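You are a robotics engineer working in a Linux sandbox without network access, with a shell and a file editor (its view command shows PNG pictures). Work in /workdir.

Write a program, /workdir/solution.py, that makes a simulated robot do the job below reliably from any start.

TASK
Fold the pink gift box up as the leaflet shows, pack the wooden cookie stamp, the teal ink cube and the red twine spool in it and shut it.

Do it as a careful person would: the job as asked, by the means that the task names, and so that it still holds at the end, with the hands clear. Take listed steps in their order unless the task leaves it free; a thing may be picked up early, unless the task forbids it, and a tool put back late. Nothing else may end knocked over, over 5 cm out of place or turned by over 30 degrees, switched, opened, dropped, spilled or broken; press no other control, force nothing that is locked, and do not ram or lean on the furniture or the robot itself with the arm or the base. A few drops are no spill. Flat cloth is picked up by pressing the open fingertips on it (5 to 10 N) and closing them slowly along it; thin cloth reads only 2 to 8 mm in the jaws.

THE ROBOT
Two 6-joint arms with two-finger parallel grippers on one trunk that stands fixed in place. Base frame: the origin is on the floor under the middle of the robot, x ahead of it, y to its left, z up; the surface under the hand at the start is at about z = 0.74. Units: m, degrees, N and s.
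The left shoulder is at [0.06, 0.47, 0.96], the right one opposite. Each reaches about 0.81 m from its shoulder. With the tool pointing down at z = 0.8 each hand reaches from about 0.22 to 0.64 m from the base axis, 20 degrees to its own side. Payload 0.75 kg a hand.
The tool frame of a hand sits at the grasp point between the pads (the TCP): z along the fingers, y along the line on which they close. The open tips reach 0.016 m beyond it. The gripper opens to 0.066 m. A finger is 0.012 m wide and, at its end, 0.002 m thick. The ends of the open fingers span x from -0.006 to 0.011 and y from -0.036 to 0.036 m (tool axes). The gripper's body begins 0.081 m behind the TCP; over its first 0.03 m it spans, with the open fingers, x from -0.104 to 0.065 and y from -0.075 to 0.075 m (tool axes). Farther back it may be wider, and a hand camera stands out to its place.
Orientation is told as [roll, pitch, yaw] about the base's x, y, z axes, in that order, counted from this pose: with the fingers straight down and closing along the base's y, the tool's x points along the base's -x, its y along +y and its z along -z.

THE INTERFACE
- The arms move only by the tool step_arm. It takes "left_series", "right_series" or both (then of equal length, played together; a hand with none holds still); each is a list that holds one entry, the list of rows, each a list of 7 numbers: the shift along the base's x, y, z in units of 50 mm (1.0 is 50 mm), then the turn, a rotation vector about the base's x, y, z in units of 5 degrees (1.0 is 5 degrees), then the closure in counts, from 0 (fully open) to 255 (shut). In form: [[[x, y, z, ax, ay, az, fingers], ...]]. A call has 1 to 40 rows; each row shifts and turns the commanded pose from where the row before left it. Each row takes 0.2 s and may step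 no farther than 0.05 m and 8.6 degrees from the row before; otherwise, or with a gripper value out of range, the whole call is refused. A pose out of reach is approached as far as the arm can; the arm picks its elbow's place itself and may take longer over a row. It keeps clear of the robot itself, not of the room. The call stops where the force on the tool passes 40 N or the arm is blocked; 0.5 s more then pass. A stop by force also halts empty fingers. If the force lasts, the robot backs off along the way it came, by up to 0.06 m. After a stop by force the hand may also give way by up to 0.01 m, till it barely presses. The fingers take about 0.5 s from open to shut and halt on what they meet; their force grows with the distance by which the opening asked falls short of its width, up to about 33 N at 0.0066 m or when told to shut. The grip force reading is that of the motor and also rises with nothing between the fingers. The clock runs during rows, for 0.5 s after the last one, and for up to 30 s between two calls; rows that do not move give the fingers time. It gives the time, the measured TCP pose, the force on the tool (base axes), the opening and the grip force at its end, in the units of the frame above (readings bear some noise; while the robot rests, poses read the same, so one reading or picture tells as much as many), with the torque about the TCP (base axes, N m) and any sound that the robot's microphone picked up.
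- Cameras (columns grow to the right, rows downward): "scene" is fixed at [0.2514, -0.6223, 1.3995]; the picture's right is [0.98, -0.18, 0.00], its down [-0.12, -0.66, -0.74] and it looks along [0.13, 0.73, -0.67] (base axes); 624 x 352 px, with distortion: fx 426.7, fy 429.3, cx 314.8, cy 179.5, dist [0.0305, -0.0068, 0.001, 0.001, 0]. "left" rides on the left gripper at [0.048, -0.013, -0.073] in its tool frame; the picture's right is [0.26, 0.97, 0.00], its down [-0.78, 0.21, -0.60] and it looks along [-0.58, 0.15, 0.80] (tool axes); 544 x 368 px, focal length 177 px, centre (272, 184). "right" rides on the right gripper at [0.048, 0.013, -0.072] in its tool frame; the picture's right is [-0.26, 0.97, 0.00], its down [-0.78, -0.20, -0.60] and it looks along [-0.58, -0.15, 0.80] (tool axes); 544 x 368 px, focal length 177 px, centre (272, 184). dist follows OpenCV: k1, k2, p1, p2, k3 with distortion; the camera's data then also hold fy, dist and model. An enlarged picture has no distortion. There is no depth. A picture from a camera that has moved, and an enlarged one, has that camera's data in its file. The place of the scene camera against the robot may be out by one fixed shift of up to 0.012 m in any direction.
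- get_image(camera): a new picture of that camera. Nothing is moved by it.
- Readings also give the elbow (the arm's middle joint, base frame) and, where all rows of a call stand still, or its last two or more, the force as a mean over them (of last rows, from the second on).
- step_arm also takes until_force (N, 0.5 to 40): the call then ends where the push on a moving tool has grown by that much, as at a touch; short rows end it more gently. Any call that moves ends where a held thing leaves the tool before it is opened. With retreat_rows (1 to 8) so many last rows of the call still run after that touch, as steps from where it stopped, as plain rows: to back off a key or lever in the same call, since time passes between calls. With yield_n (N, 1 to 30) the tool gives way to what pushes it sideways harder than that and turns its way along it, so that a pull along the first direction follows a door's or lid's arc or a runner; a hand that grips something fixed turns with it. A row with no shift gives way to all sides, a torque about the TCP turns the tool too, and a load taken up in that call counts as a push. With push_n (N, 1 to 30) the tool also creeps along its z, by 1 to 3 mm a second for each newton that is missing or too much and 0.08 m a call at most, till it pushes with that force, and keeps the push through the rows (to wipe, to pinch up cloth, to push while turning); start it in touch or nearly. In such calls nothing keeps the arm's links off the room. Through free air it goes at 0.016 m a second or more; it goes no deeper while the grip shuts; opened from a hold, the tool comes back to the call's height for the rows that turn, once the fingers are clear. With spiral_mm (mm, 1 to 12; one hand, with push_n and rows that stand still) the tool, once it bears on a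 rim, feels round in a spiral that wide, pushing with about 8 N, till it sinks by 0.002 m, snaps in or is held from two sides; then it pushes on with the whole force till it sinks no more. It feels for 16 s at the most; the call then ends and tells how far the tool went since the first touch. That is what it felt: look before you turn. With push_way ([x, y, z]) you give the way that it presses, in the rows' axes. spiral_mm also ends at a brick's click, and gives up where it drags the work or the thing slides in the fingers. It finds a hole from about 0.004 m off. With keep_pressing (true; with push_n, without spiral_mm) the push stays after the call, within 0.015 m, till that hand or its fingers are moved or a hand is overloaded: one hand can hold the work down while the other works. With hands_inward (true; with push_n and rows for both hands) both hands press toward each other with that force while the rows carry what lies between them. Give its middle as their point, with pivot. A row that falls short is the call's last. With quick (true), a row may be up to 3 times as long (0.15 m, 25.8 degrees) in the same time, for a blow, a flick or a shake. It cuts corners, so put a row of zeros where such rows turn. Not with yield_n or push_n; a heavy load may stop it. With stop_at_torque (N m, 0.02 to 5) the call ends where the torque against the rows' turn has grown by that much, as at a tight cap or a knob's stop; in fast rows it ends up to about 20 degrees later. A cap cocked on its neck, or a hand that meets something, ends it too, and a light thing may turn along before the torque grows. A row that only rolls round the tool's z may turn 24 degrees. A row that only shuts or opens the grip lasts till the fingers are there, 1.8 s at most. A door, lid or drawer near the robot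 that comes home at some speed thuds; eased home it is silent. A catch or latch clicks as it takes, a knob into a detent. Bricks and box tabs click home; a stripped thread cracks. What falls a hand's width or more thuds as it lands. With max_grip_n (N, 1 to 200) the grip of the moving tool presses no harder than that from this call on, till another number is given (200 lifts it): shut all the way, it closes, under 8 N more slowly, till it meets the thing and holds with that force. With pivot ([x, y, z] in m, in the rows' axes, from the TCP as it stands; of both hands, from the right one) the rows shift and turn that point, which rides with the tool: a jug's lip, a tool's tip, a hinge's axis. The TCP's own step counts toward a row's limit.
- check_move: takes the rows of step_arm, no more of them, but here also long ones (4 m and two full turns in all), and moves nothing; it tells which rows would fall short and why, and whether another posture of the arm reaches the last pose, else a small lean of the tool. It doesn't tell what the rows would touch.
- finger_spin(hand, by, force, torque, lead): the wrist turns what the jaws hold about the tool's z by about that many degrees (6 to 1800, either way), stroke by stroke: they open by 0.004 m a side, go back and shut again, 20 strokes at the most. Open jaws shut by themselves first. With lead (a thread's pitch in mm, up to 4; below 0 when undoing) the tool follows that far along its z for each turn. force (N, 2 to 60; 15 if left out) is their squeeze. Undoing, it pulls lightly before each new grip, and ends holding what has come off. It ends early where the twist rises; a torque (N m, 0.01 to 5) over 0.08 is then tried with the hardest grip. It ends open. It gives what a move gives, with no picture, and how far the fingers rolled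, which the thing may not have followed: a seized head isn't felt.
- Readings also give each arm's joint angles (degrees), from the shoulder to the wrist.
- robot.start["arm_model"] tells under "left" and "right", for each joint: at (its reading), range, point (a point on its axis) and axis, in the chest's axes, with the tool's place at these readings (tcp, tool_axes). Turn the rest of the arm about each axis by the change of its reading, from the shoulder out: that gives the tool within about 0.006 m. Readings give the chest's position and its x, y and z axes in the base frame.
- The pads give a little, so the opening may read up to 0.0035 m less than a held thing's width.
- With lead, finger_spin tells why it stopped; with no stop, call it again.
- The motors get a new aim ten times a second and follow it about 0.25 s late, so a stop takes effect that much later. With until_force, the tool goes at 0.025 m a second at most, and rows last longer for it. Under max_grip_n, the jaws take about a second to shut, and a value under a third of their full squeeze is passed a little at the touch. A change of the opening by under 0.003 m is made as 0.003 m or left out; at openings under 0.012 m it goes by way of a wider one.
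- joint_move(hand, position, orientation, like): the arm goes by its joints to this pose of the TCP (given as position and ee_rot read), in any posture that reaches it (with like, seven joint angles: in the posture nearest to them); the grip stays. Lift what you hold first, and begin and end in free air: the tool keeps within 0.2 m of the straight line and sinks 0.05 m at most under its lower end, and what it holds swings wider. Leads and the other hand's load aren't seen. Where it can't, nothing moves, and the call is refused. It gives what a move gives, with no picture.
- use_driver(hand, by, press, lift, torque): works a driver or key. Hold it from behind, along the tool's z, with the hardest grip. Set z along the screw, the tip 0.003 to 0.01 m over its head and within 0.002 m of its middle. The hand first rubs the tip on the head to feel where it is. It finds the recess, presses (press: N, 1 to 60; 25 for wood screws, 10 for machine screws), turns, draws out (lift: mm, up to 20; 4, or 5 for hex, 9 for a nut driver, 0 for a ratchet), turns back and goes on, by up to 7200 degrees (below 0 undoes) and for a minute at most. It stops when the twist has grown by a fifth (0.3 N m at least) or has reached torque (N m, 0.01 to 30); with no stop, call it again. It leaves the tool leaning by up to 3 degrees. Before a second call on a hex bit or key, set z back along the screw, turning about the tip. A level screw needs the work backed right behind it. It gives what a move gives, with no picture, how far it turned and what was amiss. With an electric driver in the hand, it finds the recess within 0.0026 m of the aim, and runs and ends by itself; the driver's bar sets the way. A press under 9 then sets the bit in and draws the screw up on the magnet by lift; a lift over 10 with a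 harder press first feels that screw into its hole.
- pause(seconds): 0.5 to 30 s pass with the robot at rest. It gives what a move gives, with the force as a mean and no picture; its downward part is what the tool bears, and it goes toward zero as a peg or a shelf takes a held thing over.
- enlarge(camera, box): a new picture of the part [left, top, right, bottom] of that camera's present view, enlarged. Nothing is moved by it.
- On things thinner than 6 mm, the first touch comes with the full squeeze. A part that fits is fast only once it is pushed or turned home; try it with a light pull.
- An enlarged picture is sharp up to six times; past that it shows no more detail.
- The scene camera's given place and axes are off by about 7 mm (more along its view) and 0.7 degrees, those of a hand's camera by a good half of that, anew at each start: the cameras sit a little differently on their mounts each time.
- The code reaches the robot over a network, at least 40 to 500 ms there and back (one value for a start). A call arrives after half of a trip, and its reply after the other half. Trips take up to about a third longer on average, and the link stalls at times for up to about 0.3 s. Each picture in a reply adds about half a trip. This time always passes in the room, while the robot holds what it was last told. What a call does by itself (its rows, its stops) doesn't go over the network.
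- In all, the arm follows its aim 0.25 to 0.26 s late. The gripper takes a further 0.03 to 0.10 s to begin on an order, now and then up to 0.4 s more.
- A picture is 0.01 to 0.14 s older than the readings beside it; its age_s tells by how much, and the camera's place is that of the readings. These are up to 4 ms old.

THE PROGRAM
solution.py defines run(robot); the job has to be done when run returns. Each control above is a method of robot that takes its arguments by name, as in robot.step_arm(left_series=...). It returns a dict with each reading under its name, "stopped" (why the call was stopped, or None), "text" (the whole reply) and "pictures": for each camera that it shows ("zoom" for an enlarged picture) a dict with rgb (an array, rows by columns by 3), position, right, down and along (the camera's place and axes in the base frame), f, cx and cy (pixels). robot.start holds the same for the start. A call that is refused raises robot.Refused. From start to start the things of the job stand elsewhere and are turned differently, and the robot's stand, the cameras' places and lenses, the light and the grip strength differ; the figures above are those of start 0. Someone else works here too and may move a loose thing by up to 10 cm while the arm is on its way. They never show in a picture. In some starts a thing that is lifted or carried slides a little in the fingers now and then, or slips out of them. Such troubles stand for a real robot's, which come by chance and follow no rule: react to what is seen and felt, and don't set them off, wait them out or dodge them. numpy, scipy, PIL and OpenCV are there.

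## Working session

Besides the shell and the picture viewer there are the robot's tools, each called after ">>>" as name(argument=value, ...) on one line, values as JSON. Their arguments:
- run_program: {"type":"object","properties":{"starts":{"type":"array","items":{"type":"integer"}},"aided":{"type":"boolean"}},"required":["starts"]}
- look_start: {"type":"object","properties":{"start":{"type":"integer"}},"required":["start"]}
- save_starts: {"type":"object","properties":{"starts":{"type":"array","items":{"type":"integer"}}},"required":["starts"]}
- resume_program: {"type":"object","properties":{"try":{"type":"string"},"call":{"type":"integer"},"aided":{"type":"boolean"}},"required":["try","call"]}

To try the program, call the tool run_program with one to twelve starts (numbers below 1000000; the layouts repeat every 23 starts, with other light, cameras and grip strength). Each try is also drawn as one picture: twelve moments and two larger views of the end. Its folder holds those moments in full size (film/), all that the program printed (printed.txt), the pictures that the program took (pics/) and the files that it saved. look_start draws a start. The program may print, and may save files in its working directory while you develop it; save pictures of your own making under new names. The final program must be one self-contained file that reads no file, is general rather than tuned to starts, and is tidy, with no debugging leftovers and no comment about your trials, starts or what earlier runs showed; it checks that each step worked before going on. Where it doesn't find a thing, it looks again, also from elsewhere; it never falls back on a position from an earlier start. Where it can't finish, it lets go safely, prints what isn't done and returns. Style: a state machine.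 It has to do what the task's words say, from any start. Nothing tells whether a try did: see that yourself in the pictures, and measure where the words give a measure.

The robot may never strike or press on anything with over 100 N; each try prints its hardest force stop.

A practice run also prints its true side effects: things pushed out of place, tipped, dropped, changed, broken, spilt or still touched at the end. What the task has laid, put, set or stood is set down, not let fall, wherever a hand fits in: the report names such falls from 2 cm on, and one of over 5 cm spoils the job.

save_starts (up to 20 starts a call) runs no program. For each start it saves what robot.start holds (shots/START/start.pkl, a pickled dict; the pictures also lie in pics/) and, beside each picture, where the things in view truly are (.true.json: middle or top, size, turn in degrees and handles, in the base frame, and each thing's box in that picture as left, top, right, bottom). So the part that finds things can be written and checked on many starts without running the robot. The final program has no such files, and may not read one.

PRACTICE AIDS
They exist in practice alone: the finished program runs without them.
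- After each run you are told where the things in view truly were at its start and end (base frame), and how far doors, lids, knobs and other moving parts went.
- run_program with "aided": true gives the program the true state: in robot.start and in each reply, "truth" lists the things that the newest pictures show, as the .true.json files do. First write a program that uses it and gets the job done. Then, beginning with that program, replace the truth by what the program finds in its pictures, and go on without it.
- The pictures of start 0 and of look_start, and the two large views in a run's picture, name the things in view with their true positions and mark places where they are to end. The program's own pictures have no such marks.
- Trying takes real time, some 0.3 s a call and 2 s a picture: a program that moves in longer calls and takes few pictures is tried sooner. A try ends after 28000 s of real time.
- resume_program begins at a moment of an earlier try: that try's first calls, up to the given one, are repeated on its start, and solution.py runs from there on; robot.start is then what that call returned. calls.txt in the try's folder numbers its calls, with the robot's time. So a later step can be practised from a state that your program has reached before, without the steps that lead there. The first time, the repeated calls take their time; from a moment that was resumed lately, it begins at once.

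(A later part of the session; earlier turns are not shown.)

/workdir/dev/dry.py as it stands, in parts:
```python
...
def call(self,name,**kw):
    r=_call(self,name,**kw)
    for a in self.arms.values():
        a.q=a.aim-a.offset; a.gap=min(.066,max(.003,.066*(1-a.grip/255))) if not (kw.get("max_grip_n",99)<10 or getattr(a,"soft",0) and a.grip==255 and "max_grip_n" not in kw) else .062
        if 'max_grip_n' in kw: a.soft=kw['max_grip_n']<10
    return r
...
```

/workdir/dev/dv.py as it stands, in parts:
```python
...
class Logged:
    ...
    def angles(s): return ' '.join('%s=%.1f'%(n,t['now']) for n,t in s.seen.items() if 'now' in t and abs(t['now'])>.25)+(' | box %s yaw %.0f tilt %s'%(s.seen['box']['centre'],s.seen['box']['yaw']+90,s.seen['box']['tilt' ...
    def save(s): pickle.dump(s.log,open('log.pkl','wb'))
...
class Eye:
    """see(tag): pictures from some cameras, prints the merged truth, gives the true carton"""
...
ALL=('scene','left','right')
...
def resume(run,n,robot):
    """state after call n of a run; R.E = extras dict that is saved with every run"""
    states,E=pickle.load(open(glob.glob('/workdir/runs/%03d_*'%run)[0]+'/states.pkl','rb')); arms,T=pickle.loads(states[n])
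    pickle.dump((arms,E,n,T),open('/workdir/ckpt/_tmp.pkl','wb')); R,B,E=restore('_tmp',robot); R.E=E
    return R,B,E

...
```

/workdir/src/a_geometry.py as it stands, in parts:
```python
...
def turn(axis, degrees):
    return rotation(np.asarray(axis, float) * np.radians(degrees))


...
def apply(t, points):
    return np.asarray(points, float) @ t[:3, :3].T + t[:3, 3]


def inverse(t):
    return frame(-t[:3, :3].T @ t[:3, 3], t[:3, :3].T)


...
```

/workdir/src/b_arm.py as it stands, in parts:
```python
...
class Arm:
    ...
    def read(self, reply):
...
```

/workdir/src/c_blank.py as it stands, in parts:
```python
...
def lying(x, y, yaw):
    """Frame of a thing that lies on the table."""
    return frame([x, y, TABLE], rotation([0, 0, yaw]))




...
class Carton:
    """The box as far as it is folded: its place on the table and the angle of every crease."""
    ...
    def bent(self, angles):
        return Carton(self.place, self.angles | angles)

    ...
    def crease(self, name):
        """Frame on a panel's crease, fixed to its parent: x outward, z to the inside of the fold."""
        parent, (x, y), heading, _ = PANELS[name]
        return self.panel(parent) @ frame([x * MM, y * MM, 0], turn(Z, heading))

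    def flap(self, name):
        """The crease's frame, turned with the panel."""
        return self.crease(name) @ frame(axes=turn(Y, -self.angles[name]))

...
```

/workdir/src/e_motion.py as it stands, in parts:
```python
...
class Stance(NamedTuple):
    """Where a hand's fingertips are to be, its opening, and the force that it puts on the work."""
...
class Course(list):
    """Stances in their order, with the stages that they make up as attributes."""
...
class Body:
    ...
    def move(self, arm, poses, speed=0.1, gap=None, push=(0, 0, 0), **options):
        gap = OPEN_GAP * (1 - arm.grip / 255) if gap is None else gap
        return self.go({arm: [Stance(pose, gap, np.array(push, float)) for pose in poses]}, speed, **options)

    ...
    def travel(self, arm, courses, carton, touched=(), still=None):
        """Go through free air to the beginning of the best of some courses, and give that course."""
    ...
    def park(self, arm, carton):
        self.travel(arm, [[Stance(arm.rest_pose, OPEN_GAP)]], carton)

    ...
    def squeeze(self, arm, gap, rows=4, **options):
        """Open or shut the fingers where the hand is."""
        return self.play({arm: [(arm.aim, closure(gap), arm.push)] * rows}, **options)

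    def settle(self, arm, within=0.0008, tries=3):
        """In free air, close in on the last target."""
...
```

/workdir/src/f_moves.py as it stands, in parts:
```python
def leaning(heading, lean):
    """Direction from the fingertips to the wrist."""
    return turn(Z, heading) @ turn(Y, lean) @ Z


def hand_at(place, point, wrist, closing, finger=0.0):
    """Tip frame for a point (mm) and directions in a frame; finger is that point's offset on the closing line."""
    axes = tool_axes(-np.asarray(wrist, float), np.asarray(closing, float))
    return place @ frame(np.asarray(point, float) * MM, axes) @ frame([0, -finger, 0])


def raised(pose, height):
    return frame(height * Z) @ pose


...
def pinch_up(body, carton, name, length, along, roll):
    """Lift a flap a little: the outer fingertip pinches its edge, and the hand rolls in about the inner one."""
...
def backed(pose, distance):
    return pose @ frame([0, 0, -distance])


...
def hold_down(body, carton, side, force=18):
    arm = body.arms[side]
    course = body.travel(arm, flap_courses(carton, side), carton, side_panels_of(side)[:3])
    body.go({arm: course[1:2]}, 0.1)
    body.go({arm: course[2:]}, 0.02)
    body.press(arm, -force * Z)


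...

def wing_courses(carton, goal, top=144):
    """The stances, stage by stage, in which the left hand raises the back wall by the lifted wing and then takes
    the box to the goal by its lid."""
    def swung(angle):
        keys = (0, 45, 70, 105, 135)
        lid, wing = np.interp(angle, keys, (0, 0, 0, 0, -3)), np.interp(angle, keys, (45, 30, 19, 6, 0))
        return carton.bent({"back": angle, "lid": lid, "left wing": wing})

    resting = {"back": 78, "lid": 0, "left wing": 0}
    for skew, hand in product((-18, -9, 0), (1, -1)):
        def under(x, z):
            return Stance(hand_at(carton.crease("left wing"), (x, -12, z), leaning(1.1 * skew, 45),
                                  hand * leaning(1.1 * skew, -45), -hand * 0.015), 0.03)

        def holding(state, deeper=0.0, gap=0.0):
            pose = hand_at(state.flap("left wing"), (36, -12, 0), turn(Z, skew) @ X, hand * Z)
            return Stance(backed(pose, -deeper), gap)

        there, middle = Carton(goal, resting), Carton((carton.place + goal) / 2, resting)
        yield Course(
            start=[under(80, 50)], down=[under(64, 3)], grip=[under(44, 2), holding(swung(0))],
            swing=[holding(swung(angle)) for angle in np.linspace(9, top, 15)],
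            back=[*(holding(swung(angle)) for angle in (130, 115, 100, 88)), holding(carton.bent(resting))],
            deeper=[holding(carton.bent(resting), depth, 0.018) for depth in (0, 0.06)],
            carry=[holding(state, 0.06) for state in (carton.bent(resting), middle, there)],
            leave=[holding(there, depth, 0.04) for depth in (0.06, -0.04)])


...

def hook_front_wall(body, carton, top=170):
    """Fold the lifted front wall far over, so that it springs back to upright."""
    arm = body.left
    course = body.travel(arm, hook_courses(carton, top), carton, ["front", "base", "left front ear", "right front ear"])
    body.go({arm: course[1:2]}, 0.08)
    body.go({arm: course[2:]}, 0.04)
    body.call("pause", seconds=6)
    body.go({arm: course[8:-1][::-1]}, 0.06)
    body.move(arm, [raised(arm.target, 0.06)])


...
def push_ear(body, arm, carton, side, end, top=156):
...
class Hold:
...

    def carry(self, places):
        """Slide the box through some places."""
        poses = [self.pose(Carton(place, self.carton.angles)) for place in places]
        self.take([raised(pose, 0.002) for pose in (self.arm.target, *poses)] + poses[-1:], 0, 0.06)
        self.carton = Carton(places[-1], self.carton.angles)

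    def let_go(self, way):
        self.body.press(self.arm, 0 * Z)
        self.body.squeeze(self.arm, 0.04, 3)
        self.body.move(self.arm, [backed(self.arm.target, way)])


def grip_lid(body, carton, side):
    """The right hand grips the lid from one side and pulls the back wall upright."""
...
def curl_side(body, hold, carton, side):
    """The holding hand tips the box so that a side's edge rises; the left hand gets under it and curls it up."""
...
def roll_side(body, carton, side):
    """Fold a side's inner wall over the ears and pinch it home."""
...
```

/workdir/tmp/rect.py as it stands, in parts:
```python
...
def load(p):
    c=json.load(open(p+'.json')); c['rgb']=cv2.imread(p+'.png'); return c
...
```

```bash
cd /workdir; cat dev/dv.py dev/dry.py dev/stations.py dev/show.py dev/at.py
```

```text
"""Development harness: loads the source parts, logs calls."""
import glob, pickle, sys, os
for _f in sorted(glob.glob('/workdir/src/[a-x]_*.py')): exec(compile(open(_f).read(),_f,'exec'))
from lab import montage
np.set_printoptions(precision=2,suppress=True,linewidth=200)
SHORT=lambda n:n.replace('pink gift box ','').replace('pink gift box','box').replace('left ','L').replace('right ','R').replace(' wall','').replace(' ','_')
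class Logged:
    def __init__(s,robot): s.r=robot; s.start=robot.start; s.Refused=robot.Refused; s.log=[('start',{},robot.start)]; s.T={}; s.n=0; s.note(robot.start)
    def note(s,r):
        s.seen={SHORT(t['name']):t for t in r.get('truth',[])}; s.T.update(s.seen)
    def __getattr__(s,name):
        def f(**kw):
            r=getattr(s.r,name)(**kw); s.log.append((name,kw,r)); s.n+=1; s.note(r)
            if r.get('stopped'): print('  [%d] stopped:'%s.n,r['stopped'][:150])
            if 'out of reach' in r.get('text',''): print('  [%d] REACH'%s.n,r['text'].split('out of reach')[1].split('(')[1][:80])
            for k in r:
                if 'sound' in k or 'hear' in k or 'mic' in k: print('  [%d] SOUND'%s.n,k,r[k])
            return r
        return f
    def angles(s): return ' '.join('%s=%.1f'%(n,t['now']) for n,t in s.seen.items() if 'now' in t and abs(t['now'])>.25)+(' | box %s yaw %.0f tilt %s'%(s.seen['box']['centre'],s.seen['box']['yaw']+90,s.seen['box']['tilt']) if 'box' in s.seen else '')
    def save(s): pickle.dump(s.log,open('log.pkl','wb'))
def zoom_at(B,sc,P,size):
    v=View(sc); (u,w_),d=v.project(np.array(P,float)); w=size*v.focal[0]/d/2; h=w*352/624
    u=np.clip(u,w,624-w); w_=np.clip(w_,h,352-h)
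    return B.call('enlarge',camera='scene',box=[float(x) for x in(u-w,w_-h,u+w,w_+h)])['pictures']['zoom']
def pics(run,sel=None):
    log=pickle.load(open(run+'/log.pkl','rb'))
    return [p['rgb'] for l in log[1:] for k,p in l[2].get('pictures',{}).items() if sel is None or k in sel]
def lastrun(): return sorted(glob.glob('/workdir/runs/*'))[-1]
os.makedirs('/workdir/ckpt',exist_ok=True)
def checkpoint(name,R,B,**extra):
    pickle.dump((B.arms,extra,R.n,R.T),open('/workdir/ckpt/%s.pkl'%name,'wb')); print('CKPT',name,os.path.basename(os.getcwd()),R.n)
def tray_block(t): return (lying(*t['centre'][:2],np.radians(t['yaw'])),np.array([.05,.125,.024]))
def restore(name,robot):
    R=Logged(robot); arms,extra,R.n,T=pickle.load(open('/workdir/ckpt/%s.pkl'%name,'rb')); R.T={**T,**R.T}
    B=Body.__new__(Body); B.robot=R; B.arms=arms; B.left,B.right=arms['left'],arms['right']
    for a in arms.values():
        a.chain.upright=a.chain.links(np.zeros(6))
        if not hasattr(a,'strain'): a.strain=np.zeros(6); a.push=np.zeros(3)
    B.blocks=[tray_block(R.T['narrow_kit_tray'])] if 'narrow_kit_tray' in R.T else []
    return R,B,extra
def hand(box,p,az,tilt,roll=0):
    """tip at p (mm, box frame, z from table); body leans toward azimuth az by tilt; roll 0: closing line in the lean plane."""
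    return box@frame(np.array(p,float)*MM,turn(Z,az)@turn(Y,tilt)@turn(Z,roll-90)@DOWN)
def finger(T,gap,which=1):
    """pose such that the finger at tool y=which*gap/2 has its inner tip edge at T."""
    return T@frame([0,-which*gap/2,0])
def rel(box,arm): return apply(inverse(box),arm.pose[:3,3])*1e3
def cal_quick(R,B):
    b=R.T['box']; place=np.array([*b['centre'][:2],np.radians(b['yaw']+90)]); box=lying(*place); views=[]
    B.move(B.left,[frame([.33,.35,.95],DOWN)],.2)
    for arm,sg in((B.right,-1),(B.left,1)):
        E=[]
        for (x,y,z,yaw,tx,ty) in [(0,60,180,-45,0,0),(0,90,130,-90,10,0),(30,100,110,-20,-30,0),(60,120,150,-120,-20,10),(-10,60,100,30,-20,0),(50,150,90,-70,-45,0),(0,80,120,10,0,-25),(80,60,140,-60,-15,25)]:
            if sg<0: y+=20; tx-=12
            T=box@frame(np.array([x,sg*y,z])*MM,turn(X,sg*tx)@turn(Y,ty)@turn(Z,sg*yaw)@DOWN)
            try: B.move(arm,[T],.15)
            except Trouble as e: continue
            B.call('pause',seconds=.5); views.append(B.look(arm.side)); E.append((arm.pose-arm.target)[:3,3])
        arm.command[:3,3]+=np.mean(E,0); print('err',np.mean(E,0)*1e3,np.std(E,0)*1e3)
        B.move(arm,[frame([.35,sg*.3,.95],DOWN)],.2)
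    place,med,used=calibrate([B.left,B.right],views,place); print(place*[1e3,1e3,57.3],med,len(used))
    return place
def true_box(R,place0,b0):
    b=R.T['box']; 
    if 'Lfront_ear' in R.seen and 0: pass
    return lying(place0[0]+b['centre'][0]-b0['centre'][0],place0[1]+b['centre'][1]-b0['centre'][1],place0[2]+np.radians(b['yaw']-b0['yaw']))
CENTRES={'front':(-90.3,0),'back':(90.6,0),'lid':(179.3,0),'tuck':(265.5,0),'base':(0,0)}
for _s,_k in(('left',1),('right',-1)):
    for _n,_c in {'front ear':(-89.1,116.2),'back ear':(89.1,116.2),'outer':(0,124.9),'top':(0,159.8),'inner':(0,194.1),'wing':(180,106)}.items(): CENTRES[_s+' '+_n]=(_c[0],_k*_c[1])
def tname(n): return {'tuck':'tuck_flap','base':'box'}.get(n) or n.replace('left ','L').replace('right ','R').replace('wing','lid_wing').replace('top','wall_top').replace(' ','_')
def truth(R,gauge=None):
    ang={n:R.T[tname(n)]['now'] for n in PANELS if n!='base' and tname(n) in R.T}
    b=R.seen.get('box',R.T['box']); c=Carton([0,0,0],ang); names=[n for n in PANELS if tname(n) in R.seen and all(p is None or tname(p) in R.seen for p in chain_of(n))]
    if len(names)<3: x=np.r_[b['centre'][:2],np.radians(b['yaw']+90)]
    else:
        A=np.array([apply(c.panel(n),np.r_[CENTRES[n],0]*MM)[:2] for n in names]); W=np.array([R.seen[tname(n)]['centre'][:2] for n in names])
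        a,w=A-A.mean(0),W-W.mean(0); yaw=np.arctan2((a[:,0]*w[:,1]-a[:,1]*w[:,0]).sum(),(a*w).sum())
        x=np.r_[W.mean(0)-rotation([0,0,yaw])[:2,:2]@A.mean(0),yaw]
    if gauge is not None:
        x=np.r_[apply(gauge,[x[0],x[1],0])[:2],x[2]+np.arctan2(gauge[1,0],gauge[0,0])]
    return Carton(x,ang)
def chain_of(n):
    p=PANELS[n][0]
    return [] if p in(None,'base') else [p]+chain_of(p)
def gauge_of(R,place): return lying(*place)@inverse(truth(R).base)
def brief(R):
    c=truth(R); b=R.seen.get('box',{})
    return ' '.join('%s=%.0f'%(n,t['now']) for n,t in R.seen.items() if 'now' in t and abs(t['now'])>1.5)+' |%.0f %.0f %.1f'%tuple(c.place*[1e3,1e3,57.3])+(' tilt%d'%b['tilt'] if b.get('tilt') else '')
ABBR={'front':'F','back':'B','lid':'lid','tuck':'tuck'}
for _s in('left','right'):
    for _n,_a in{'front ear':'fe','back ear':'be','outer':'o','top':'t','inner':'i','wing':'w'}.items(): ABBR[_s+' '+_n]=_s[0].upper()+_a
class Eye:
    """see(tag): pictures from some cameras, prints the merged truth, gives the true carton"""
    def __init__(s,R,B,G): s.R,s.B,s.G=R,B,G; s.last={}
    def __call__(s,tag='',cams=('scene',),full=False):
        seen={}
        for c in cams: s.B.look(c); seen.update(s.R.seen)
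        s.R.seen=seen; c=truth(s.R,s.G); b=seen.get('box',{}); out=[]
        for n,a in c.angles.items():
            if n in ABBR and tname(n) in seen and (full and abs(a)>1.5 or abs(a-s.last.get(n,0))>1.5): out.append('%s=%.0f'%(ABBR[n],a)); s.last[n]=a
        print('[%d]'%s.R.n,tag,' '.join(out),'|%.0f %.0f %.1f'%tuple(c.place*[1e3,1e3,57.3]),'tilt%d'%b['tilt'] if b.get('tilt') else '')
        return c
ALL=('scene','left','right')
import copy
_body_call=Body.call
def _snap_call(self,name,**kw):
    r=_body_call(self,name,**kw); R=self.robot
    if isinstance(R,Logged): R.__dict__.setdefault('states',{})[R.n]=pickle.dumps((self.arms,R.T))
    return r
Body.call=_snap_call
def _save(s):
    pickle.dump(s.log,open('log.pkl','wb')); pickle.dump((s.__dict__.get('states',{}),s.__dict__.get('E',{})),open('states.pkl','wb'))
Logged.save=_save
def resume(run,n,robot):
    """state after call n of a run; R.E = extras dict that is saved with every run"""
    states,E=pickle.load(open(glob.glob('/workdir/runs/%03d_*'%run)[0]+'/states.pkl','rb')); arms,T=pickle.loads(states[n])
    pickle.dump((arms,E,n,T),open('/workdir/ckpt/_tmp.pkl','wb')); R,B,E=restore('_tmp',robot); R.E=E
    return R,B,E

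_choose=Body.choose
def why(B,arm,course,carton,touched=()):
    """posture cost and the tightest places of a course"""
    cost,P=arm.chain.postures([s.pose for s in course]); o=B.other(arm)
    C=np.array([arm_balls(arm,q,s.gap) for q,s in zip(P,course)]); rooms={}
    for n in PANELS if carton else ():
        if n not in touched:
            b,h=carton.beside(n,C); rooms[n]=np.hypot(np.maximum(b,0),h)-CARD/2
    rooms['other']=(cdist(C.reshape(-1,3),arm_balls(o,o.aim,o.gap))-ARM_RADII).min(1).reshape(len(P),-1)-.012
    rooms['table']=np.where(ARM_RADII>.01,C[...,2]-TABLE,1)
    A=np.array([arm_balls(arm,q-arm.offset,OPEN_GAP) for q in P]); rooms['stand']=np.maximum(A[...,0]-STAND[0],A[...,2]-STAND[1])-GUARD
    for k,(p,h) in enumerate(B.blocks): rooms['block%d'%k]=(np.abs(apply(inverse(p),C))-h).max(-1)
    def part(j): return 'fing%d'%-(HAND_BALLS[j,2]*1e3) if j<36 else 'rail' if j<46 else 'd405' if j<54 else 'cam' if j<56 else 'body' if j<59 else 'arm'
    out=[]
    for n,r in rooms.items():
        r=r-ARM_RADII; i,j=np.unravel_index(r.argmin(),r.shape); out.append((r.min(),'%s/%s@%d:%.0f'%(n,part(j),i,r.min()*1e3)))
    d=[np.linalg.norm(np.subtract(*arm.chain.links(x)[1][[4,1]])) for x in P]
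    slack=np.degrees(np.minimum(P-arm.chain.limits[:,0],arm.chain.limits[:,1]-P)).min()
    return 'post %.2f (d%.2f pitch%.0f slack%.0f) '%(cost,max(d),np.degrees(np.abs(P[:,4])).min(),slack)+' '.join(t for r,t in sorted(out)[:3] if r<.012)
def _loud_choose(self,arm,courses,carton,touched=(),still=None):
    r=_choose(self,arm,courses,carton,touched,still)
    if self.cost>.6 and isinstance(self.robot,Logged): print('  cost %.1f'%self.cost,arm.side,list(touched)[:1],why(self,arm,r[0],carton,touched))
    return r
Body.choose=_loud_choose
"""Dry run of solution.py against a kinematic stand-in (perfect tracking, no physics), to catch crashes and reach errors."""
import sys,pickle,copy,time; sys.path.insert(0,'/workdir/dev')
import dv,os
from dv import *
os.chdir('/workdir/tmp')
class Fake:
    class Refused(Exception): pass
    start=pickle.load(open('/workdir/shots/16/start.pkl','rb'))
    def __getattr__(s,name):
        def f(**kw):
            for k in('left_series','right_series'):
                if k in kw:
                    r=np.array(kw[k][0]); assert len(r)<=40
                    a,b=np.linalg.norm(r[:,:3],axis=1).max(),np.linalg.norm(r[:,3:6],axis=1).max()*5
                    if a>1 or b>8.6: print('!! ROW TOO LONG',a,b)
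                    s.rows+=len(r)
            c=kw.get('camera','scene')
            return {'left_gripper_force':0,'right_gripper_force':0,'text':'','stopped':None,'pictures':{c:s.start['pictures'][c],'zoom':s.start['pictures'][c]}}
        return f
    rows=0
_call=Body.call
def call(self,name,**kw):
    r=_call(self,name,**kw)
    for a in self.arms.values():
        a.q=a.aim-a.offset; a.gap=min(.066,max(.003,.066*(1-a.grip/255))) if not (kw.get("max_grip_n",99)<10 or getattr(a,"soft",0) and a.grip==255 and "max_grip_n" not in kw) else .062
        if 'max_grip_n' in kw: a.soft=kw['max_grip_n']<10
    return r
Body.call=call
def _see(s,tag='',*a,**k):
    c=truth(s.R,s.G); c=getattr(s,'expect',None) or c
    return c
Eye.__call__=_see; Logged.save=lambda s:None
dv.checkpoint=lambda *a,**k:None
import runpy; t=time.time(); F=Fake(); runpy.run_path('/workdir/solution.py')['run'](F); print('dry ok %.1fs rows %d'%(time.time()-t,F.rows))
from geo import *
B=dry_body(); L,Rt=B.left,B.right; D=np.array([1,1,np.pi/180])
B.blocks=[(frame([.4,-.215,.74]),np.array([.25,.2,.024]))]
def park(a): put(B,a,Stance(a.rest_pose,.066))
class Rate:
    def __init__(s,loud): s.out=[]; s.loud=loud
    def __call__(s,tag,arm,courses,car,touched,hold=False):
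        c,q=B.choose(arm,courses,car,touched); s.out.append((tag,B.cost))
        if s.loud: print('  ',tag,'%.1f'%B.cost,describe(car,c[-1].pose),why(B,arm,c,car,touched) if B.cost>.3 else '')
        if hold: put(B,arm,c[-1])
        return c
    def __str__(s): return ' '.join('%s:%.1f'%x for x in s.out)
def atW(P,r):
    car=Carton(P*D); park(L); park(Rt); ALLP=list(PANELS)
    r('flapR',Rt,flap_courses(car,'right'),car,ALLP,True)
    r('pinW',L,pinch_courses(car,'left wing',54.5,-11,40),car,ALLP)
    r('wing',L,wing_courses(car,(.368,.245,-32)*D),car,['lid','left wing','back','tuck'])
def atF(P,r,ears=True):
    car=Carton(P*D,{'back':66}); park(L); park(Rt); ALLP=list(PANELS)
    r('drag',L,drag_courses(car,[]),car,side_panels_of('left')[:3])
    r('flapR',Rt,flap_courses(car,'right'),car,side_panels_of('right')[:3],True)
    r('pinF',L,pinch_courses(car,'front',62.7,0,22),car,ALLP)
    r('hook',L,hook_courses(car.bent({'front':12}),166),car,['front','base'])
    car=car.bent({'front':90,'left front ear':-30,'right front ear':-30}); park(L)
    r('lid',Rt,lid_courses(car,'right'),car,['lid','right wing'],True); Rt.gap=.003; car=car.bent({'back':90})
    for end in('back','front'):
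        n=f'left {end} ear'
        if ears: r(end[0]+'e',L,ear_courses(car,'left',end,156),car,[n])
        car=car.bent({n:87})
def side_work(P,r,side,ears=True):
    other='right' if side=='left' else 'left'
    A={'front':89,'back':90,'right front ear':-30,'left front ear':-30}
    if side=='right': A|={'left front ear':90,'left back ear':90,'left outer':90,'left top':90,'left inner':90}
    car=Carton(P*D,A); park(L)
    r('lid',Rt,lid_courses(car,other),car,['lid',other+' wing'],True); Rt.gap=.003
    for end in('back','front'):
        n=f'{side} {end} ear'
        if ears: r(end[0]+'e',L,ear_courses(car,side,end,156),car,[n])
        car=car.bent({n:87})
    r('curl',L,curl_courses(car,side),car,side_panels_of(side))
    car=car.bent({side+' outer':50,side+' top':23}); r('roll',L,roll_courses(car,side),car,side_panels_of(side))
import sys; sys.path.insert(0,'/workdir/dev')
from dv import *
# usage: show.py cams idx cols scale [run]
a=sys.argv[1:]; run=a[4] if len(a)>4 else lastrun()
ims=pics(run,a[0].split(',')); print(len(ims),'pictures')
if len(a)>1 and a[1]!='all': ims=[ims[int(i)] for i in a[1].split(',')] if ':' not in a[1] else eval('ims[%s]'%a[1])
montage([(255*(i/255)**.75).astype(np.uint8) for i in ims],int(a[2]) if len(a)>2 else 3,'/workdir/tmp/a.png',float(a[3]) if len(a)>3 else .7)
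"""at.py run side calls...: force and tracking error after some calls."""
import sys; sys.path.insert(0,'/workdir/dev')
from dv import *
a=sys.argv[1:]; d=glob.glob('/workdir/runs/%03d_*'%int(a[0]))[0]; S,E=pickle.load(open(d+'/states.pkl','rb')); log=pickle.load(open(d+'/log.pkl','rb')); n0=min(S)-1
for n in map(int,a[2:]):
    arms,T=pickle.loads(S[n]); A=arms[a[1]]; r=log[n-n0][2]
    print(n,log[n-n0][0],'err',(A.pose-A.target)[:3,3]*1e3,'F',A.force,'T',r.get(a[1]+'_wrist_torque'),'gap %.1f'%(A.gap*1e3),' '.join('%s=%.1f'%(SHORT(t['name']),t['now']) for t in r.get('truth',[]) if abs(t.get('now',0))>1.5))
```

View /workdir/start0/pics/000_scene.png

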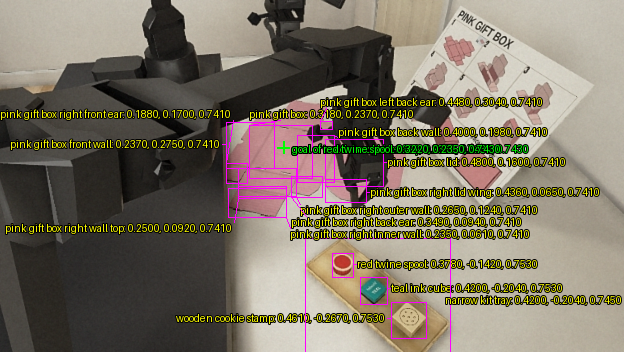

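```bash
cd /workdir; cat dev/geo.py; ls runs | tail -12; ls tmp pics | head -40; python3 -c "
import json
for t in json.load(open('shots/16/pics/000_scene.true.json')) if 0 else []: print(t)
"; ls shots/16 shots/16/pics
```

```text
"""Geometric clearance checker and wireframe views (dev only)."""
from dv import *
def _box(lo,hi,step=7):
    ax=[np.linspace(a,b,max(2,int((b-a)/step)+1)) for a,b in zip(lo,hi)]
    P=np.stack(np.meshgrid(*ax,indexing='ij'),-1).reshape(-1,3)
    return P[((P==lo)|(P==hi)).any(1)]
BOXES={'rail':([-32,-75,-131],[28,75,-97]),'d405':([-106,-25,-150],[-55,25,-97]),'mount':([-60,-20,-150],[-30,20,-110]),'cam':([28,-30,-125],[63,30,-92]),'body':([-37,-35,-215],[33,35,-131])}
BODY={k:_box(*map(np.array,v)) for k,v in BOXES.items()}
def finger_pts(g):
    P=[]
    for d in np.r_[0:52:3,52:97:7]:
        k=min(d/52,1); w,t=6+24*k,2+25*k
        for s in(1,-1):
            for x in np.linspace(-w,w,2+int(w/2.5)): P+=[(x,s*(g/2),-d),(x,s*(g/2+t),-d)]
            for y in np.linspace(0,t,2+int(t/4)): P+=[(-w,s*(g/2+y),-d),(w,s*(g/2+y),-d)]
    return np.array(P)
_F={}
def parts(T,gap):
    g=round(gap*1e3); 
    if g not in _F: _F[g]=finger_pts(g)
    F=_F[g]; d={'tip':F[F[:,2]>-26],'finger':F[F[:,2]<=-26],**BODY}
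    return {k:apply(T,v*MM) for k,v in d.items()}
def poly_dist(P,C):
    a=C; b=np.roll(C,-1,0); d=b-a
    t=np.clip(((P[:,None]-a)*d).sum(2)/(d*d).sum(1),0,1); D=np.linalg.norm(P[:,None]-a-t[...,None]*d,axis=2).min(1)
    ins=(((a[:,1]>P[:,None,1])!=(b[:,1]>P[:,None,1]))&(P[:,None,0]<a[:,0]+(P[:,None,1]-a[:,1])*d[:,0]/(d[:,1]+1e-12))).sum(1)%2==1
    return np.where(ins,0,D)
def clearance(T,gap,car,other=None,skip=(),lim=12):
    """list of (mm, hand part, obstacle) under lim"""
    out=[]; H=parts(T,gap)
    inv={n:inverse(car.panel(n)) for n in PANELS} if car else {}
    for k,P in H.items():
        if k!='tip': out.append(((P[:,2].min()-TABLE)*1e3,k,'table'))
        out.append((np.maximum(P[:,0]-.15,P[:,2]-.83).min()*1e3,k,'stand'))
        for n,I in inv.items():
            if (k,n) in skip or n in skip: continue
            L=apply(I,P)*1e3; L=L[np.abs(L[:,2])<lim+2]
            if len(L): out.append((np.hypot(poly_dist(L[:,:2],np.array(PANELS[n][3],float)),L[:,2]).min()-1.5,k,n))
    if other is not None:
        from scipy.spatial import cKDTree
        O=cKDTree(np.vstack(list(parts(*other).values())))
        for k,P in H.items(): out.append((O.query(P,distance_upper_bound=.05)[0].min()*1e3-4,k,'other'))
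    return sorted(o for o in out if o[0]<lim)
def fmt(c): return ' '.join('%s/%s:%.0f'%(k,n,d) for d,k,n in c[:5])
START=pickle.load(open('/workdir/shots/16/start.pkl','rb'))
def reach(side,poses,q=None):
    A=Arm(START,side); out=[]
    if q is None: q=A.chain.postures(poses)[1][0]
    if q is None: q=A.q
    for T in poses:
        here=A.chain.forward(q)
        for k in range(1,4): q,_=A.chain.solve(blend(here,T,k/4),q)
        q,m=A.chain.solve(T,q); out.append((m*1e3,np.degrees(q),np.degrees(np.minimum(q-A.chain.limits[:,0],A.chain.limits[:,1]-q)).min()))
    return out
def draw(items,path='/workdir/tmp/a.png',size=420,views=((200,25),(270,10),(180,89))):
    ims=[]
    for car,hands in items:
        for az,el in views:
            R=turn(Z,az)@turn(Y,-el); c=apply(car.base,[0,0,.08]); im=np.full((size,size,3),255,np.uint8)
            pr=lambda P:np.int32(np.c_[size/2+((P-c)@R[:,1])*size/.55,size/2-((P-c)@R[:,2])*size/.55])
            for n in PANELS: cv2.polylines(im,[pr(apply(car.panel(n),np.c_[np.array(PANELS[n][3])*MM,np.zeros(len(PANELS[n][3]))]))],1,(200,0,90),1,cv2.LINE_AA)
            for (T,g),col in zip(hands,((0,0,200),(0,130,0))):
                for k,P in parts(T,g).items(): cv2.polylines(im,[cv2.convexHull(pr(P))],1,col,1,cv2.LINE_AA)
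            ims.append(im)
    montage(ims,len(views)*(1 if len(items)<3 else 2),path,1)
def check(side,stances,cars,other=None,skip=(),q=None,lim=10):
    """prints reach and clearance for each stance; cars: one Carton or one per stance"""
    rs=reach(side,[s.pose for s in stances],q); A=Arm(START,side)
    for k,(s,(m,qq,mg)) in enumerate(zip(stances,rs)):
        car=cars[k] if isinstance(cars,list) else cars; o=other[k] if isinstance(other,list) else other
        w=A.chain.links(np.radians(qq))[1]; d=np.linalg.norm(w[4]-w[1])
        print('%d %s d%.2f q%s %s'%(k,'MISS%.0f'%m if m>1 else '',d,np.int32(qq),fmt(clearance(s.pose,s.gap,car,o and (o.pose,o.gap),skip,lim))))
    return np.radians(rs[-1][1])

class _R:
    start=START
def dry_body(): return Body(_R())
def put(B,arm,st):
    arm.aim=arm.chain.solve(st.pose,arm.chain.postures([st.pose])[1][0])[0]; arm.gap=st.gap
def describe(car,T):
    A=car.base[:3,:3].T@T[:3,:3]; w=-A[:,2]; h=np.degrees(np.arctan2(w[1],w[0])); l=np.degrees(np.arccos(w[2])); r=hand_axes(h,l,0).T@A
    return 'h%.0f l%.0f r%.0f'%(h,l,-np.degrees(np.arctan2(r[1,0],r[0,0])))
def report(B,arm,courses,car,touched=(),idx=(1,-2)):
    t=time.time(); c,q=B.choose(arm,courses,car,touched); cost,P=arm.chain.postures([s.pose for s in c]); room=B.clearances(arm,P,[s.gap for s in c],car,touched)
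    d=[np.linalg.norm(np.subtract(*arm.chain.links(x)[1][[4,1]])) for x in P]
    return c,'cost %.2f %s d%.2f pitch%.0f room%.0f (%.1fs)'%(B.cost,'>'.join(describe(car,c[i].pose) for i in idx),max(d),np.degrees(np.abs(P[:,4])).min(),room.min()*1e3,time.time()-t)
026_start16
027_start16
028_start16
029_start16
030_start16
031_start16
032_start16
033_start16
034_start16
035_start16
036_start16
037_start16
pics:

tmp:
D.pkl
a.png
b.png
cal1.pkl
g1.py
g2.py
g3.py
g4.py
g5.py
g6.py
g7.py
g8.py
g9.py
guard.pkl
lay.py
lay2.py
lay3.py
log.pkl
rect.py
rect2.py
sheet0.png
sheet1.png
t.py
t1.py
t2.py
t3.py
t4.py
t5.py
t6.py
t7.py
t8.py
t9.py
shots/16:
pics
start.pkl

shots/16/pics:
000_left.json
000_left.png
000_left.true.json
000_right.json
000_right.png
000_right.true.json
000_scene.json
000_scene.png
000_scene.true.json
```

```bash
cd /workdir; python3 - <<'E'
import re
s=open('src/f_moves.py').read()
a=s.index('def wing_courses'); b=s.index('def hook_front_wall')
s=s[:a]+'''def wing_courses(carton, top=144):
    """The stances, stage by stage, in which the left hand raises the back wall by the lifted wing."""
    def swung(angle):
        keys = (0, 45, 70, 105, 135)
        lid, wing = np.interp(angle, keys, (0, 0, 0, 0, -3)), np.interp(angle, keys, (45, 30, 19, 6, 0))
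        return carton.bent({"back": angle, "lid": lid, "left wing": wing})

    resting = carton.bent({"back": 78, "lid": 0, "left wing": 0})
    for skew, hand in product((-18, -9, 0), (1, -1)):
        def under(x, z):
            return Stance(hand_at(carton.crease("left wing"), (x, -12, z), leaning(1.1 * skew, 45),
                                  hand * leaning(1.1 * skew, -45), -hand * 0.015), 0.03)

        def holding(state, out=0.0, gap=0.0):
            pose = hand_at(state.flap("left wing"), (36, -12, 0), turn(Z, skew) @ X, hand * Z)
            return Stance(backed(pose, out), gap)

        yield Course(
            start=[under(80, 50)], down=[under(64, 3)], grip=[under(44, 2), holding(swung(0))],
            swing=[holding(swung(angle)) for angle in np.linspace(9, top, 15)],
            back=[*(holding(swung(angle)) for angle in (130, 115, 100, 88)), holding(resting)],
            leave=[holding(resting, out, 0.04) for out in (0, 0.04)])


def raise_back_wall(body, carton):
    arm = body.left
    course = body.travel(arm, wing_courses(carton), carton, ["left wing", "lid", "tuck", "back"], 19)
    body.go({arm: course.down}, 0.08)
    body.go({arm: course.grip}, 0.04, max_grip_n=30)
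    body.squeeze(arm, 0, 5)
    if arm.gap < 0.0012:
        body.go({arm: course.grip[:1] + course.down + course.start}, 0.06)
        return False
    body.go({arm: course.swing}, 0.06)
    body.call("pause", seconds=5)
    body.go({arm: course.back}, 0.06)
    body.squeeze(arm, 0.04, 3)
    body.go({arm: course.leave}, 0.1)
    return True


'''+s[b:]
open('src/f_moves.py','w').write(s)
E
cat > solution.py <<'E'
import sys; sys.path.insert(0,'/workdir/dev')
from dv import *
def run(robot):
    R,B,E=resume(37,73,robot); see=Eye(R,B,E['G']); D=np.array([1,1,np.pi/180])
    try:
        L,Rt=B.left,B.right; F=(.368,.245,-32)*D
        car=see('start',('scene','left'))
        print(raise_back_wall(B,car)); see.expect=car.bent({'back':76,'left wing':5}); car=see('back',ALL)
        B.park(L,car); B.move(Rt,[raised(Rt.target,.06)])
        hold=grip_lid(B,car,'right'); hold.carry([F]); hold.let_go(.1)
        see.expect=Carton(F,{'back':76}); car=see('carried',ALL)
        hold_down(B,car,'right')
        for k in range(2):
            print(pinch_up(B,car,'front',62.7,-15,22)); see.expect=car.bent({'front':12}); car=see('pinch',('scene','left'))
        hook_front_wall(B,car,170); see.expect=car.bent({'front':88,'left front ear':-30,'right front ear':-30}); car=see('front',ALL)
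        if car.angles['front']<70: return
        B.move(Rt,[raised(Rt.target,.06)])
        hold=grip_lid(B,car,'right'); see.expect=car.bent({'back':90}); car=see(('lid',Rt.gap),ALL)
        for end in('back','front'):
            push_ear(B,L,car,'left',end); see.expect=car.bent({f'left {end} ear':85}); car=see('ear',ALL)
        curl_side(B,hold,car,'left'); see.expect=car.bent({'left outer':50,'left top':23}); car=see('curled',ALL)
        roll_side(B,car,'left'); see(('shut',L.gap),ALL)
        B.call('pause',seconds=2); B.squeeze(L,.04,4); see('open',ALL)
    finally: R.save()
E
sed -n '/^class Hold/,/^def side_panels_of/p' src/f_moves.py | head -5; python3 dev/dry.py
```

```text
class Hold:
    """A hand that grips a panel of the box, and with it moves the box or keeps it down."""

    def __init__(self, body, arm, carton, panel):
        self.body, self.arm, self.carton, self.panel = body, arm, carton, panel
  cost 1.0 left ['left wing'] post 0.20 (d0.43 pitch53 slack9) stand/d405@18:1 table/rail@18:12
True
  cost 4.7 right ['lid'] post 4.72 (d0.61 pitch56 slack-12) Traceback (most recent call last):
  File "/workdir/dev/dry.py", line 34, in <module>
    import runpy; t=time.time(); F=Fake(); runpy.run_path('/workdir/solution.py')['run'](F); print('dry ok %.1fs rows %d'%(time.time()-t,F.rows))
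                                           ~~~~~~~~~~~~~~~~~~~~~~~~~~~~~~~~~~~~~~~~~~~~~^^^
  File "/workdir/solution.py", line 10, in run
    hold=grip_lid(B,car,'right'); hold.carry([F]); hold.let_go(.1)
  File "/workdir/src/f_moves.py", line 303, in grip_lid
    body.go({arm: course[1:]}, 0.06)
    ~~~~~~~^^^^^^^^^^^^^^^^^^^^^^^^^
  File "/workdir/src/e_motion.py", line 116, in go
    return self.play(self.trace(courses, speed), **options)
                     ~~~~~~~~~~^^^^^^^^^^^^^^^^
  File "/workdir/src/e_motion.py", line 95, in trace
    raise Trouble(f"the {arm.side} hand does not reach {np.round(new.pose[:3, 3], 3)}")
dv.Trouble: the right hand does not reach [0.42 0.19 0.85]
```

```bash
cd /workdir; python3 - <<'E'
s=open('src/f_moves.py').read()
a=s.index('    def carry(self, places):'); b=s.index('    def let_go')
s=s[:a]+s[b:]
s=s.replace('''class Hold:
    """A hand that grips a panel of the box, and with it moves the box or keeps it down."""''','''def carry_courses(carton, places):
    """The fingers come down over the tuck, grip the upright lid and slide the box through some places."""
    upright = carton.angles | {"back": 88, "lid": 0}
    stops = [carton.place]
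    for place in places:
        stops += list(np.linspace(stops[-1], place, int(abs(place[2] - stops[-1][2]) / 0.4) + 2)[1:])
    first, last = Carton(stops[0], upright), Carton(stops[-1], upright)
    for hand in (1, -1):
        def holding(state, gap=0.0, out=0.0, lift=0.0):
            return Stance(raised(backed(hand_at(state.flap("lid"), (90, 0, 0), X, hand * Z), out), lift), gap)

        there = Carton(stops[-1], carton.angles)
        yield Course(start=[holding(carton, OPEN_GAP, 0.1)], down=[holding(carton, OPEN_GAP)],
                     carry=[holding(first), *(holding(Carton(stop, upright), lift=0.003) for stop in stops),
                            holding(last), holding(there)],
                     leave=[holding(there, OPEN_GAP), holding(there, OPEN_GAP, 0.1)])


def carry(body, carton, places):
    arm = body.left
    course = body.travel(arm, carry_courses(carton, places), carton, ["lid", "tuck"], 2)
    body.go({arm: course.down}, 0.08)
    body.settle(arm)
    body.squeeze(arm, 0, 7, max_grip_n=30)
    body.go({arm: course.carry}, 0.06)
    body.squeeze(arm, OPEN_GAP, 4)
    body.go({arm: course.leave}, 0.1)


class Hold:
    """A hand that grips a panel of the box and keeps it down."""''')
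open('src/f_moves.py','w').write(s)
s=open('solution.py').read()
s=s.replace("""        B.park(L,car); B.move(Rt,[raised(Rt.target,.06)])
        hold=grip_lid(B,car,'right'); hold.carry([F]); hold.let_go(.1)
""","""        B.move(Rt,[raised(Rt.target,.06)]); B.park(Rt,car)
        carry(B,car,[F])
""")
open('solution.py','w').write(s)
E
python3 dev/dry.py
```

```text
  cost 1.0 left ['left wing'] post 0.20 (d0.43 pitch53 slack9) stand/d405@18:1 table/rail@18:12
True
  cost 1.4 left ['lid'] post 1.42 (d0.60 pitch67 slack6) right wing/fing32@7:7
True
True
  cost 0.9 left ['left back ear'] post 0.60 (d0.57 pitch27 slack10) front/d405@8:5 left front ear/d405@7:5 left wing/cam@4:8
  cost 0.8 left ['left front ear'] post 0.01 (d0.39 pitch34 slack34) left back ear/fing46@8:1 front/fing64@8:6
dry ok 3.1s rows 623
```

```bash
cd /workdir; python3 - <<'E'
s=open('src/f_moves.py').read()
s=s.replace('''    for hand in (1, -1):
        def holding(state, gap=0.0, out=0.0, lift=0.0):
            return Stance(raised(backed(hand_at(state.flap("lid"), (90, 0, 0), X, hand * Z), out), lift), gap)
''','''    for lean, hand in product((0, 22, 45, -22), (1, -1)):
        def holding(state, gap=0.0, out=0.0, lift=0.0):
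            pose = hand_at(state.flap("lid"), (90, 1.2 * lean, 0), turn(Z, lean) @ X, hand * Z)
            return Stance(raised(backed(pose, out), lift), gap)
''').replace('carry_courses(carton, places), carton, ["lid", "tuck"], 2)','carry_courses(carton, places), carton, ["lid", "tuck", "left wing", "right wing"], 2)')
open('src/f_moves.py','w').write(s)
E
python3 dev/dry.py
```

```text
  cost 1.0 left ['left wing'] post 0.20 (d0.43 pitch53 slack9) stand/d405@18:1 table/rail@18:12
True
  cost 1.2 left ['lid'] post 1.25 (d0.60 pitch52 slack7) 
True
True
  cost 0.9 left ['left back ear'] post 0.60 (d0.57 pitch27 slack10) front/d405@8:5 left front ear/d405@7:5 left wing/cam@4:8
  cost 0.8 left ['left front ear'] post 0.01 (d0.39 pitch34 slack34) left back ear/fing46@8:1 front/fing64@8:6
dry ok 2.9s rows 623
```

```bash
cd /workdir; python3 - <<'E'
s=open('src/f_moves.py').read()
a=s.index('def carry_courses'); b=s.index('def carry(body')
s=s[:a]+'''def carry_courses(carton, places):
    """The fingers come down over the tuck, grip the lid, draw it upright and slide the box through some places."""
    stops = [carton.place]
    for place in places:
        stops += list(np.linspace(stops[-1], place, int(abs(place[2] - stops[-1][2]) / 0.4) + 2)[1:])
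    leant = apply(inverse(carton.base) @ carton.flap("lid"), [0.12, 0, 0])[0] / MM
    for lean, hand in product((0, 22, 45, -22), (1, -1)):
        def holding(place, x, z, gap=0.0, out=0.0):
            pose = hand_at(lying(*place), (x, 1.2 * lean, z), leaning(90, lean), hand * X)
            return Stance(backed(pose, out), gap)

        yield Course(start=[holding(stops[0], leant, 153, OPEN_GAP, 0.1)], down=[holding(stops[0], leant, 153, OPEN_GAP)],
                     upright=[holding(stops[0], 62, 153, 0.012)],
                     carry=[*(holding(stop, 62, 156) for stop in stops), holding(stops[-1], 62, 153)],
                     leave=[holding(stops[-1], leant, 153, OPEN_GAP, out) for out in (0, 0.1)])


'''+s[b:]
s=s.replace('''    body.settle(arm)
    body.squeeze(arm, 0, 7, max_grip_n=30)
    body.go({arm: course.carry}, 0.06)
    body.squeeze(arm, OPEN_GAP, 4)
''','''    body.go({arm: course.upright}, 0.04)
    body.settle(arm)
    body.squeeze(arm, 0, 6, max_grip_n=30)
    body.go({arm: course.carry}, 0.06)
    body.squeeze(arm, 0.012, 3)
''')
open('src/f_moves.py','w').write(s)
E
python3 dev/dry.py
```

```text
  cost 1.0 left ['left wing'] post 0.20 (d0.43 pitch53 slack9) stand/d405@18:1 table/rail@18:12
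True
True
True
  cost 0.9 left ['left back ear'] post 0.60 (d0.57 pitch27 slack10) front/d405@8:5 left front ear/d405@7:5 left wing/cam@4:8
  cost 0.8 left ['left front ear'] post 0.01 (d0.39 pitch34 slack34) left back ear/fing46@8:1 front/fing64@8:6
dry ok 2.8s rows 623
```

>>> resume_program(try="037_start16", call=73, aided=true)

```text
start 16: the program crashed; ended at 185 s after 24 calls; force stops 0; side effects: gift box flap is still touched; picture: runs/038_start16/film.png
truly, at the start (base frame, m): pink gift box middle [0.382, 0.183, 0.741], turned -91.0 degrees; wooden cookie stamp middle [0.462, -0.18, 0.753], turned 105.0 degrees; pink gift box inside top [0.386, 0.183, 0.743], turned -91.0 degrees; teal ink cube middle [0.389, -0.199, 0.753], turned 105.0 degrees; red twine spool middle [0.317, -0.219, 0.753], turned 105.0 degrees; pink gift box front wall middle [0.292, 0.184, 0.741], turned to 0.0 degrees (shut 90.0, open 0.0); narrow kit tray middle [0.389, -0.199, 0.745], turned 105.0 degrees; pink gift box right front ear middle [0.292, 0.068, 0.741], turned to -0.0 degrees (shut 90.0, open 0.0); pink gift box right outer wall middle [0.381, 0.058, 0.741], turned to -0.0 degrees (shut 90.0, open 0.0); pink gift box right wall top middle [0.38, 0.023, 0.741], turned to 0.0 degrees (shut 90.0, open 0.0); pink gift box back wall middle [0.473, 0.182, 0.741], turned to -0.0 degrees (shut 90.0, open 0.0); pink gift box left front ear middle [0.294, 0.3, 0.741], turned to -0.0 degrees (shut 90.0, open 0.0); pink gift box right inner wall middle [0.38, -0.011, 0.741], turned to 0.0 degrees (shut 90.0, open 0.0); pink gift box right back ear middle [0.47, 0.066, 0.741], turned to 0.0 degrees (shut 90.0, open 0.0); pink gift box left outer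 wall middle [0.383, 0.308, 0.741], turned to -0.0 degrees (shut 90.0, open 0.0); pink gift box left wall top middle [0.384, 0.343, 0.741], turned to 0.0 degrees (shut 90.0, open 0.0)
truly, at the end (base frame, m): pink gift box middle [0.311, 0.229, 0.741], turned -81.0 degrees; wooden cookie stamp middle [0.462, -0.18, 0.753], turned 105.0 degrees; pink gift box inside top [0.314, 0.229, 0.743], turned -81.0 degrees; teal ink cube middle [0.389, -0.199, 0.753], turned 105.0 degrees; red twine spool middle [0.317, -0.219, 0.753], turned 105.0 degrees; pink gift box tuck flap middle [0.376, 0.238, 0.947], turned to 0.1 degrees (shut 90.0, open 0.0); pink gift box lid middle [0.374, 0.238, 0.862], turned to 1.7 degrees (shut 90.0, open 0.0); pink gift box right lid wing middle [0.389, 0.134, 0.863], turned to 0.0 degrees (shut 90.0, open 0.0); pink gift box back wall middle [0.371, 0.238, 0.773], turned to 86.9 degrees (shut 90.0, open 0.0); pink gift box left lid wing middle [0.354, 0.342, 0.863], turned to 8.7 degrees (shut 90.0, open 0.0); pink gift box right back ear middle [0.389, 0.123, 0.772], turned to -1.4 degrees (shut 90.0, open 0.0); pink gift box left back ear middle [0.354, 0.353, 0.772], turned to -1.4 degrees (shut 90.0, open 0.0); pink gift box right outer wall middle [0.329, 0.105, 0.742], turned to 0.0 degrees (shut 90.0, open 0.0); pink gift box right wall top middle [0.334, 0.071, 0.742], turned to -0.1 degrees (shut 90.0, open 0.0); pink gift box left outer wall middle [0.292, 0.352, 0.741], turned to -0.0 degrees (shut 90.0, open 0.0); pink gift box right inner wall middle [0.34, 0.037, 0.741], turned to 0.1 degrees (shut 90.0, open 0.0)
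truly, parts that move: pink gift box front wall turns from 90 (shut) to 0 (open) degrees: 0 at the start, 0 to 0 on the way, 0 at the end; pink gift box right front ear turns from 90 (shut) to 0 (open) degrees: -0 at the start, -0 to 0.9 on the way, 0.9 at the end; pink gift box right outer wall turns from 90 (shut) to 0 (open) degrees: -0 at the start, -0.1 to 0.3 on the way, 0 at the end; pink gift box right wall top turns from 90 (shut) to 0 (open) degrees: 0 at the start, -0.3 to 0 on the way, -0.1 at the end; pink gift box back wall turns from 90 (shut) to 0 (open) degrees: -0 at the start, -0.1 to 92 on the way, 86.9 at the end; pink gift box left front ear turns from 90 (shut) to 0 (open) degrees: -0 at the start, -0 to 0.1 on the way, 0.1 at the end; pink gift box right inner wall turns from 90 (shut) to 0 (open) degrees: 0 at the start, 0 to 0.4 on the way, 0.1 at the end; pink gift box right back ear turns from 90 (shut) to 0 (open) degrees: 0 at the start, -1.5 to 0 on the way, -1.4 at the end
[75] start Lw=22 |331 234 8.1 
  cost 1.1 left ['left wing'] post 0.02 (d0.43 pitch53 slack21) left inner/d405@18:-0 table/d405@18:1 stand/rail@18:10
True
[88] back Lw=9 |328 234 8.7 
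  cost 3.7 left ['lid'] post 3.66 (d0.61 pitch64 slack5) 
Traceback (most recent call last):
  File "solution.py", line 10, in run
    carry(B,car,[F])
    ~~~~~^^^^^^^^^^^
  File "/workdir/src/f_moves.py", line 300, in carry
    body.go({arm: course.leave}, 0.1)
    ~~~~~~~^^^^^^^^^^^^^^^^^^^^^^^^^^
  File "/workdir/src/e_motion.py", line 116, in go
    return self.play(self.trace(courses, speed), **options)
                     ~~~~~~~~~~^^^^^^^^^^^^^^^^
  File "/workdir/src/e_motion.py", line 95, in trace
    raise Trouble(f"the {arm.side} hand does not reach {np.round(new.pose[:3, 3], 3)}")
dv.Trouble: the left hand does not reach [0.57 0.12 0.89]
```

```bash
cd /workdir; python3 dev/at.py 38 left 76 77 78 79 80 81 82 83 84 85 88 92 93 94 95 96 97; cat runs/038_start16/calls.txt | sed -n 74,98p | cut -c1-100
```

```text
76 step_arm err [-1.69 -0.58 -0.22] F [-0.4 -0.2  2.2] T [0.08, -0.12, -0.08] gap 30.7 Llid_wing=22.3
77 step_arm err [-1.36  0.2   0.17] F [1.7 0.1 1.7] T [0.12, -0.14, -0.04] gap 30.7 Llid_wing=22.3
78 step_arm err [-0.58  1.29  0.18] F [-6.6 -0.7  3.4] T [-0.04, 0.12, -0.05] gap 30.7 Llid_wing=22.3
79 step_arm err [-0.68  0.21  0.85] F [ 7.7  0.7 -4.3] T [-0.27, -0.02, -0.02] gap 2.0 Llid_wing=43.0
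80 step_arm err [-0.74  0.01  1.05] F [ 7.3  0.4 -3.6] T [-0.27, 0.02, -0.03] gap 2.0 Llid_wing=43.3
81 step_arm err [-3.5  -1.56  6.04] F [-0.2 -0.3 14.2] T [1.06, -0.18, 0.75] gap 2.0 
82 pause err [-3.81 -1.68  5.83] F [-0.1  1.2 11.2] T [0.59, -0.39, 0.06] gap 2.0 
83 step_arm err [0.59 0.01 0.3 ] F [-5.2 -0.1  5.8] T [-0.17, 0.1, 0.11] gap 1.8 lid=3.8
84 step_arm err [ 0.69 -0.59 -0.1 ] F [-4.6 -0.1  3.6] T [-0.18, -0.04, -0.01] gap 39.8 Llid_wing=8.7
85 step_arm err [ 0.15 -1.13 -0.26] F [-2.6 -1.   1. ] T [0.12, -0.06, 0.09] gap 39.8 Llid_wing=8.7
88 get_image err [ 0.15 -1.13 -0.26] F [-2.6 -1.   1. ] T None gap 39.8 Llid_wing=8.7
92 step_arm err [ 1.81 -0.7   2.2 ] F [ 1.8 -1.   2.4] T [0.02, 0.12, -0.02] gap 65.8 Llid_wing=8.7 back=72.4
93 step_arm err [ 1.8   1.87 -0.06] F [ 7.6 -4.8 -0.2] T [0.08, 0.05, -0.1] gap 10.7 lid=1.6 Llid_wing=8.7 back=91.9
94 step_arm err [ 0.28 -0.21 -0.07] F [ 8.5 -3.9 -1.2] T [0.07, 0.04, -0.08] gap 10.7 lid=1.6 Llid_wing=8.7 back=92.0
95 step_arm err [-0.03 -0.21  0.04] F [ 5.3 -3.6 -1.3] T [0.01, -0.09, -0.1] gap 0.0 lid=1.6 Llid_wing=8.7 back=90.3
96 step_arm err [-1.03 -1.69  0.08] F [-2.9  2.3  1.5] T [-0.02, -0.1, 0.1] gap 0.0 lid=1.6 back=85.9 Llid_wing=8.7
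97 step_arm err [ 0.25 -1.72 -0.67] F [1.7 0.2 1.8] T [0.01, 0.13, 0.01] gap 12.0 lid=1.7 back=86.9 Llid_wing=8.7
74 123.6 s get_image
75 123.8 s get_image
76 132.6 s step_arm
77 135.9 s step_arm
78 137.3 s step_arm
79 138.9 s step_arm
80 140.6 s step_arm
81 147.2 s step_arm
82 152.8 s pause
83 156.5 s step_arm
84 158.3 s step_arm
85 159.5 s step_arm
86 159.7 s get_image
87 159.8 s get_image
88 160.0 s get_image
89 161.3 s step_arm
90 165.6 s step_arm
91 170.1 s step_arm
92 172.2 s step_arm
93 178.0 s step_arm
94 179.0 s step_arm
95 181.0 s step_arm
96 183.7 s step_arm
97 185.1 s step_arm
```

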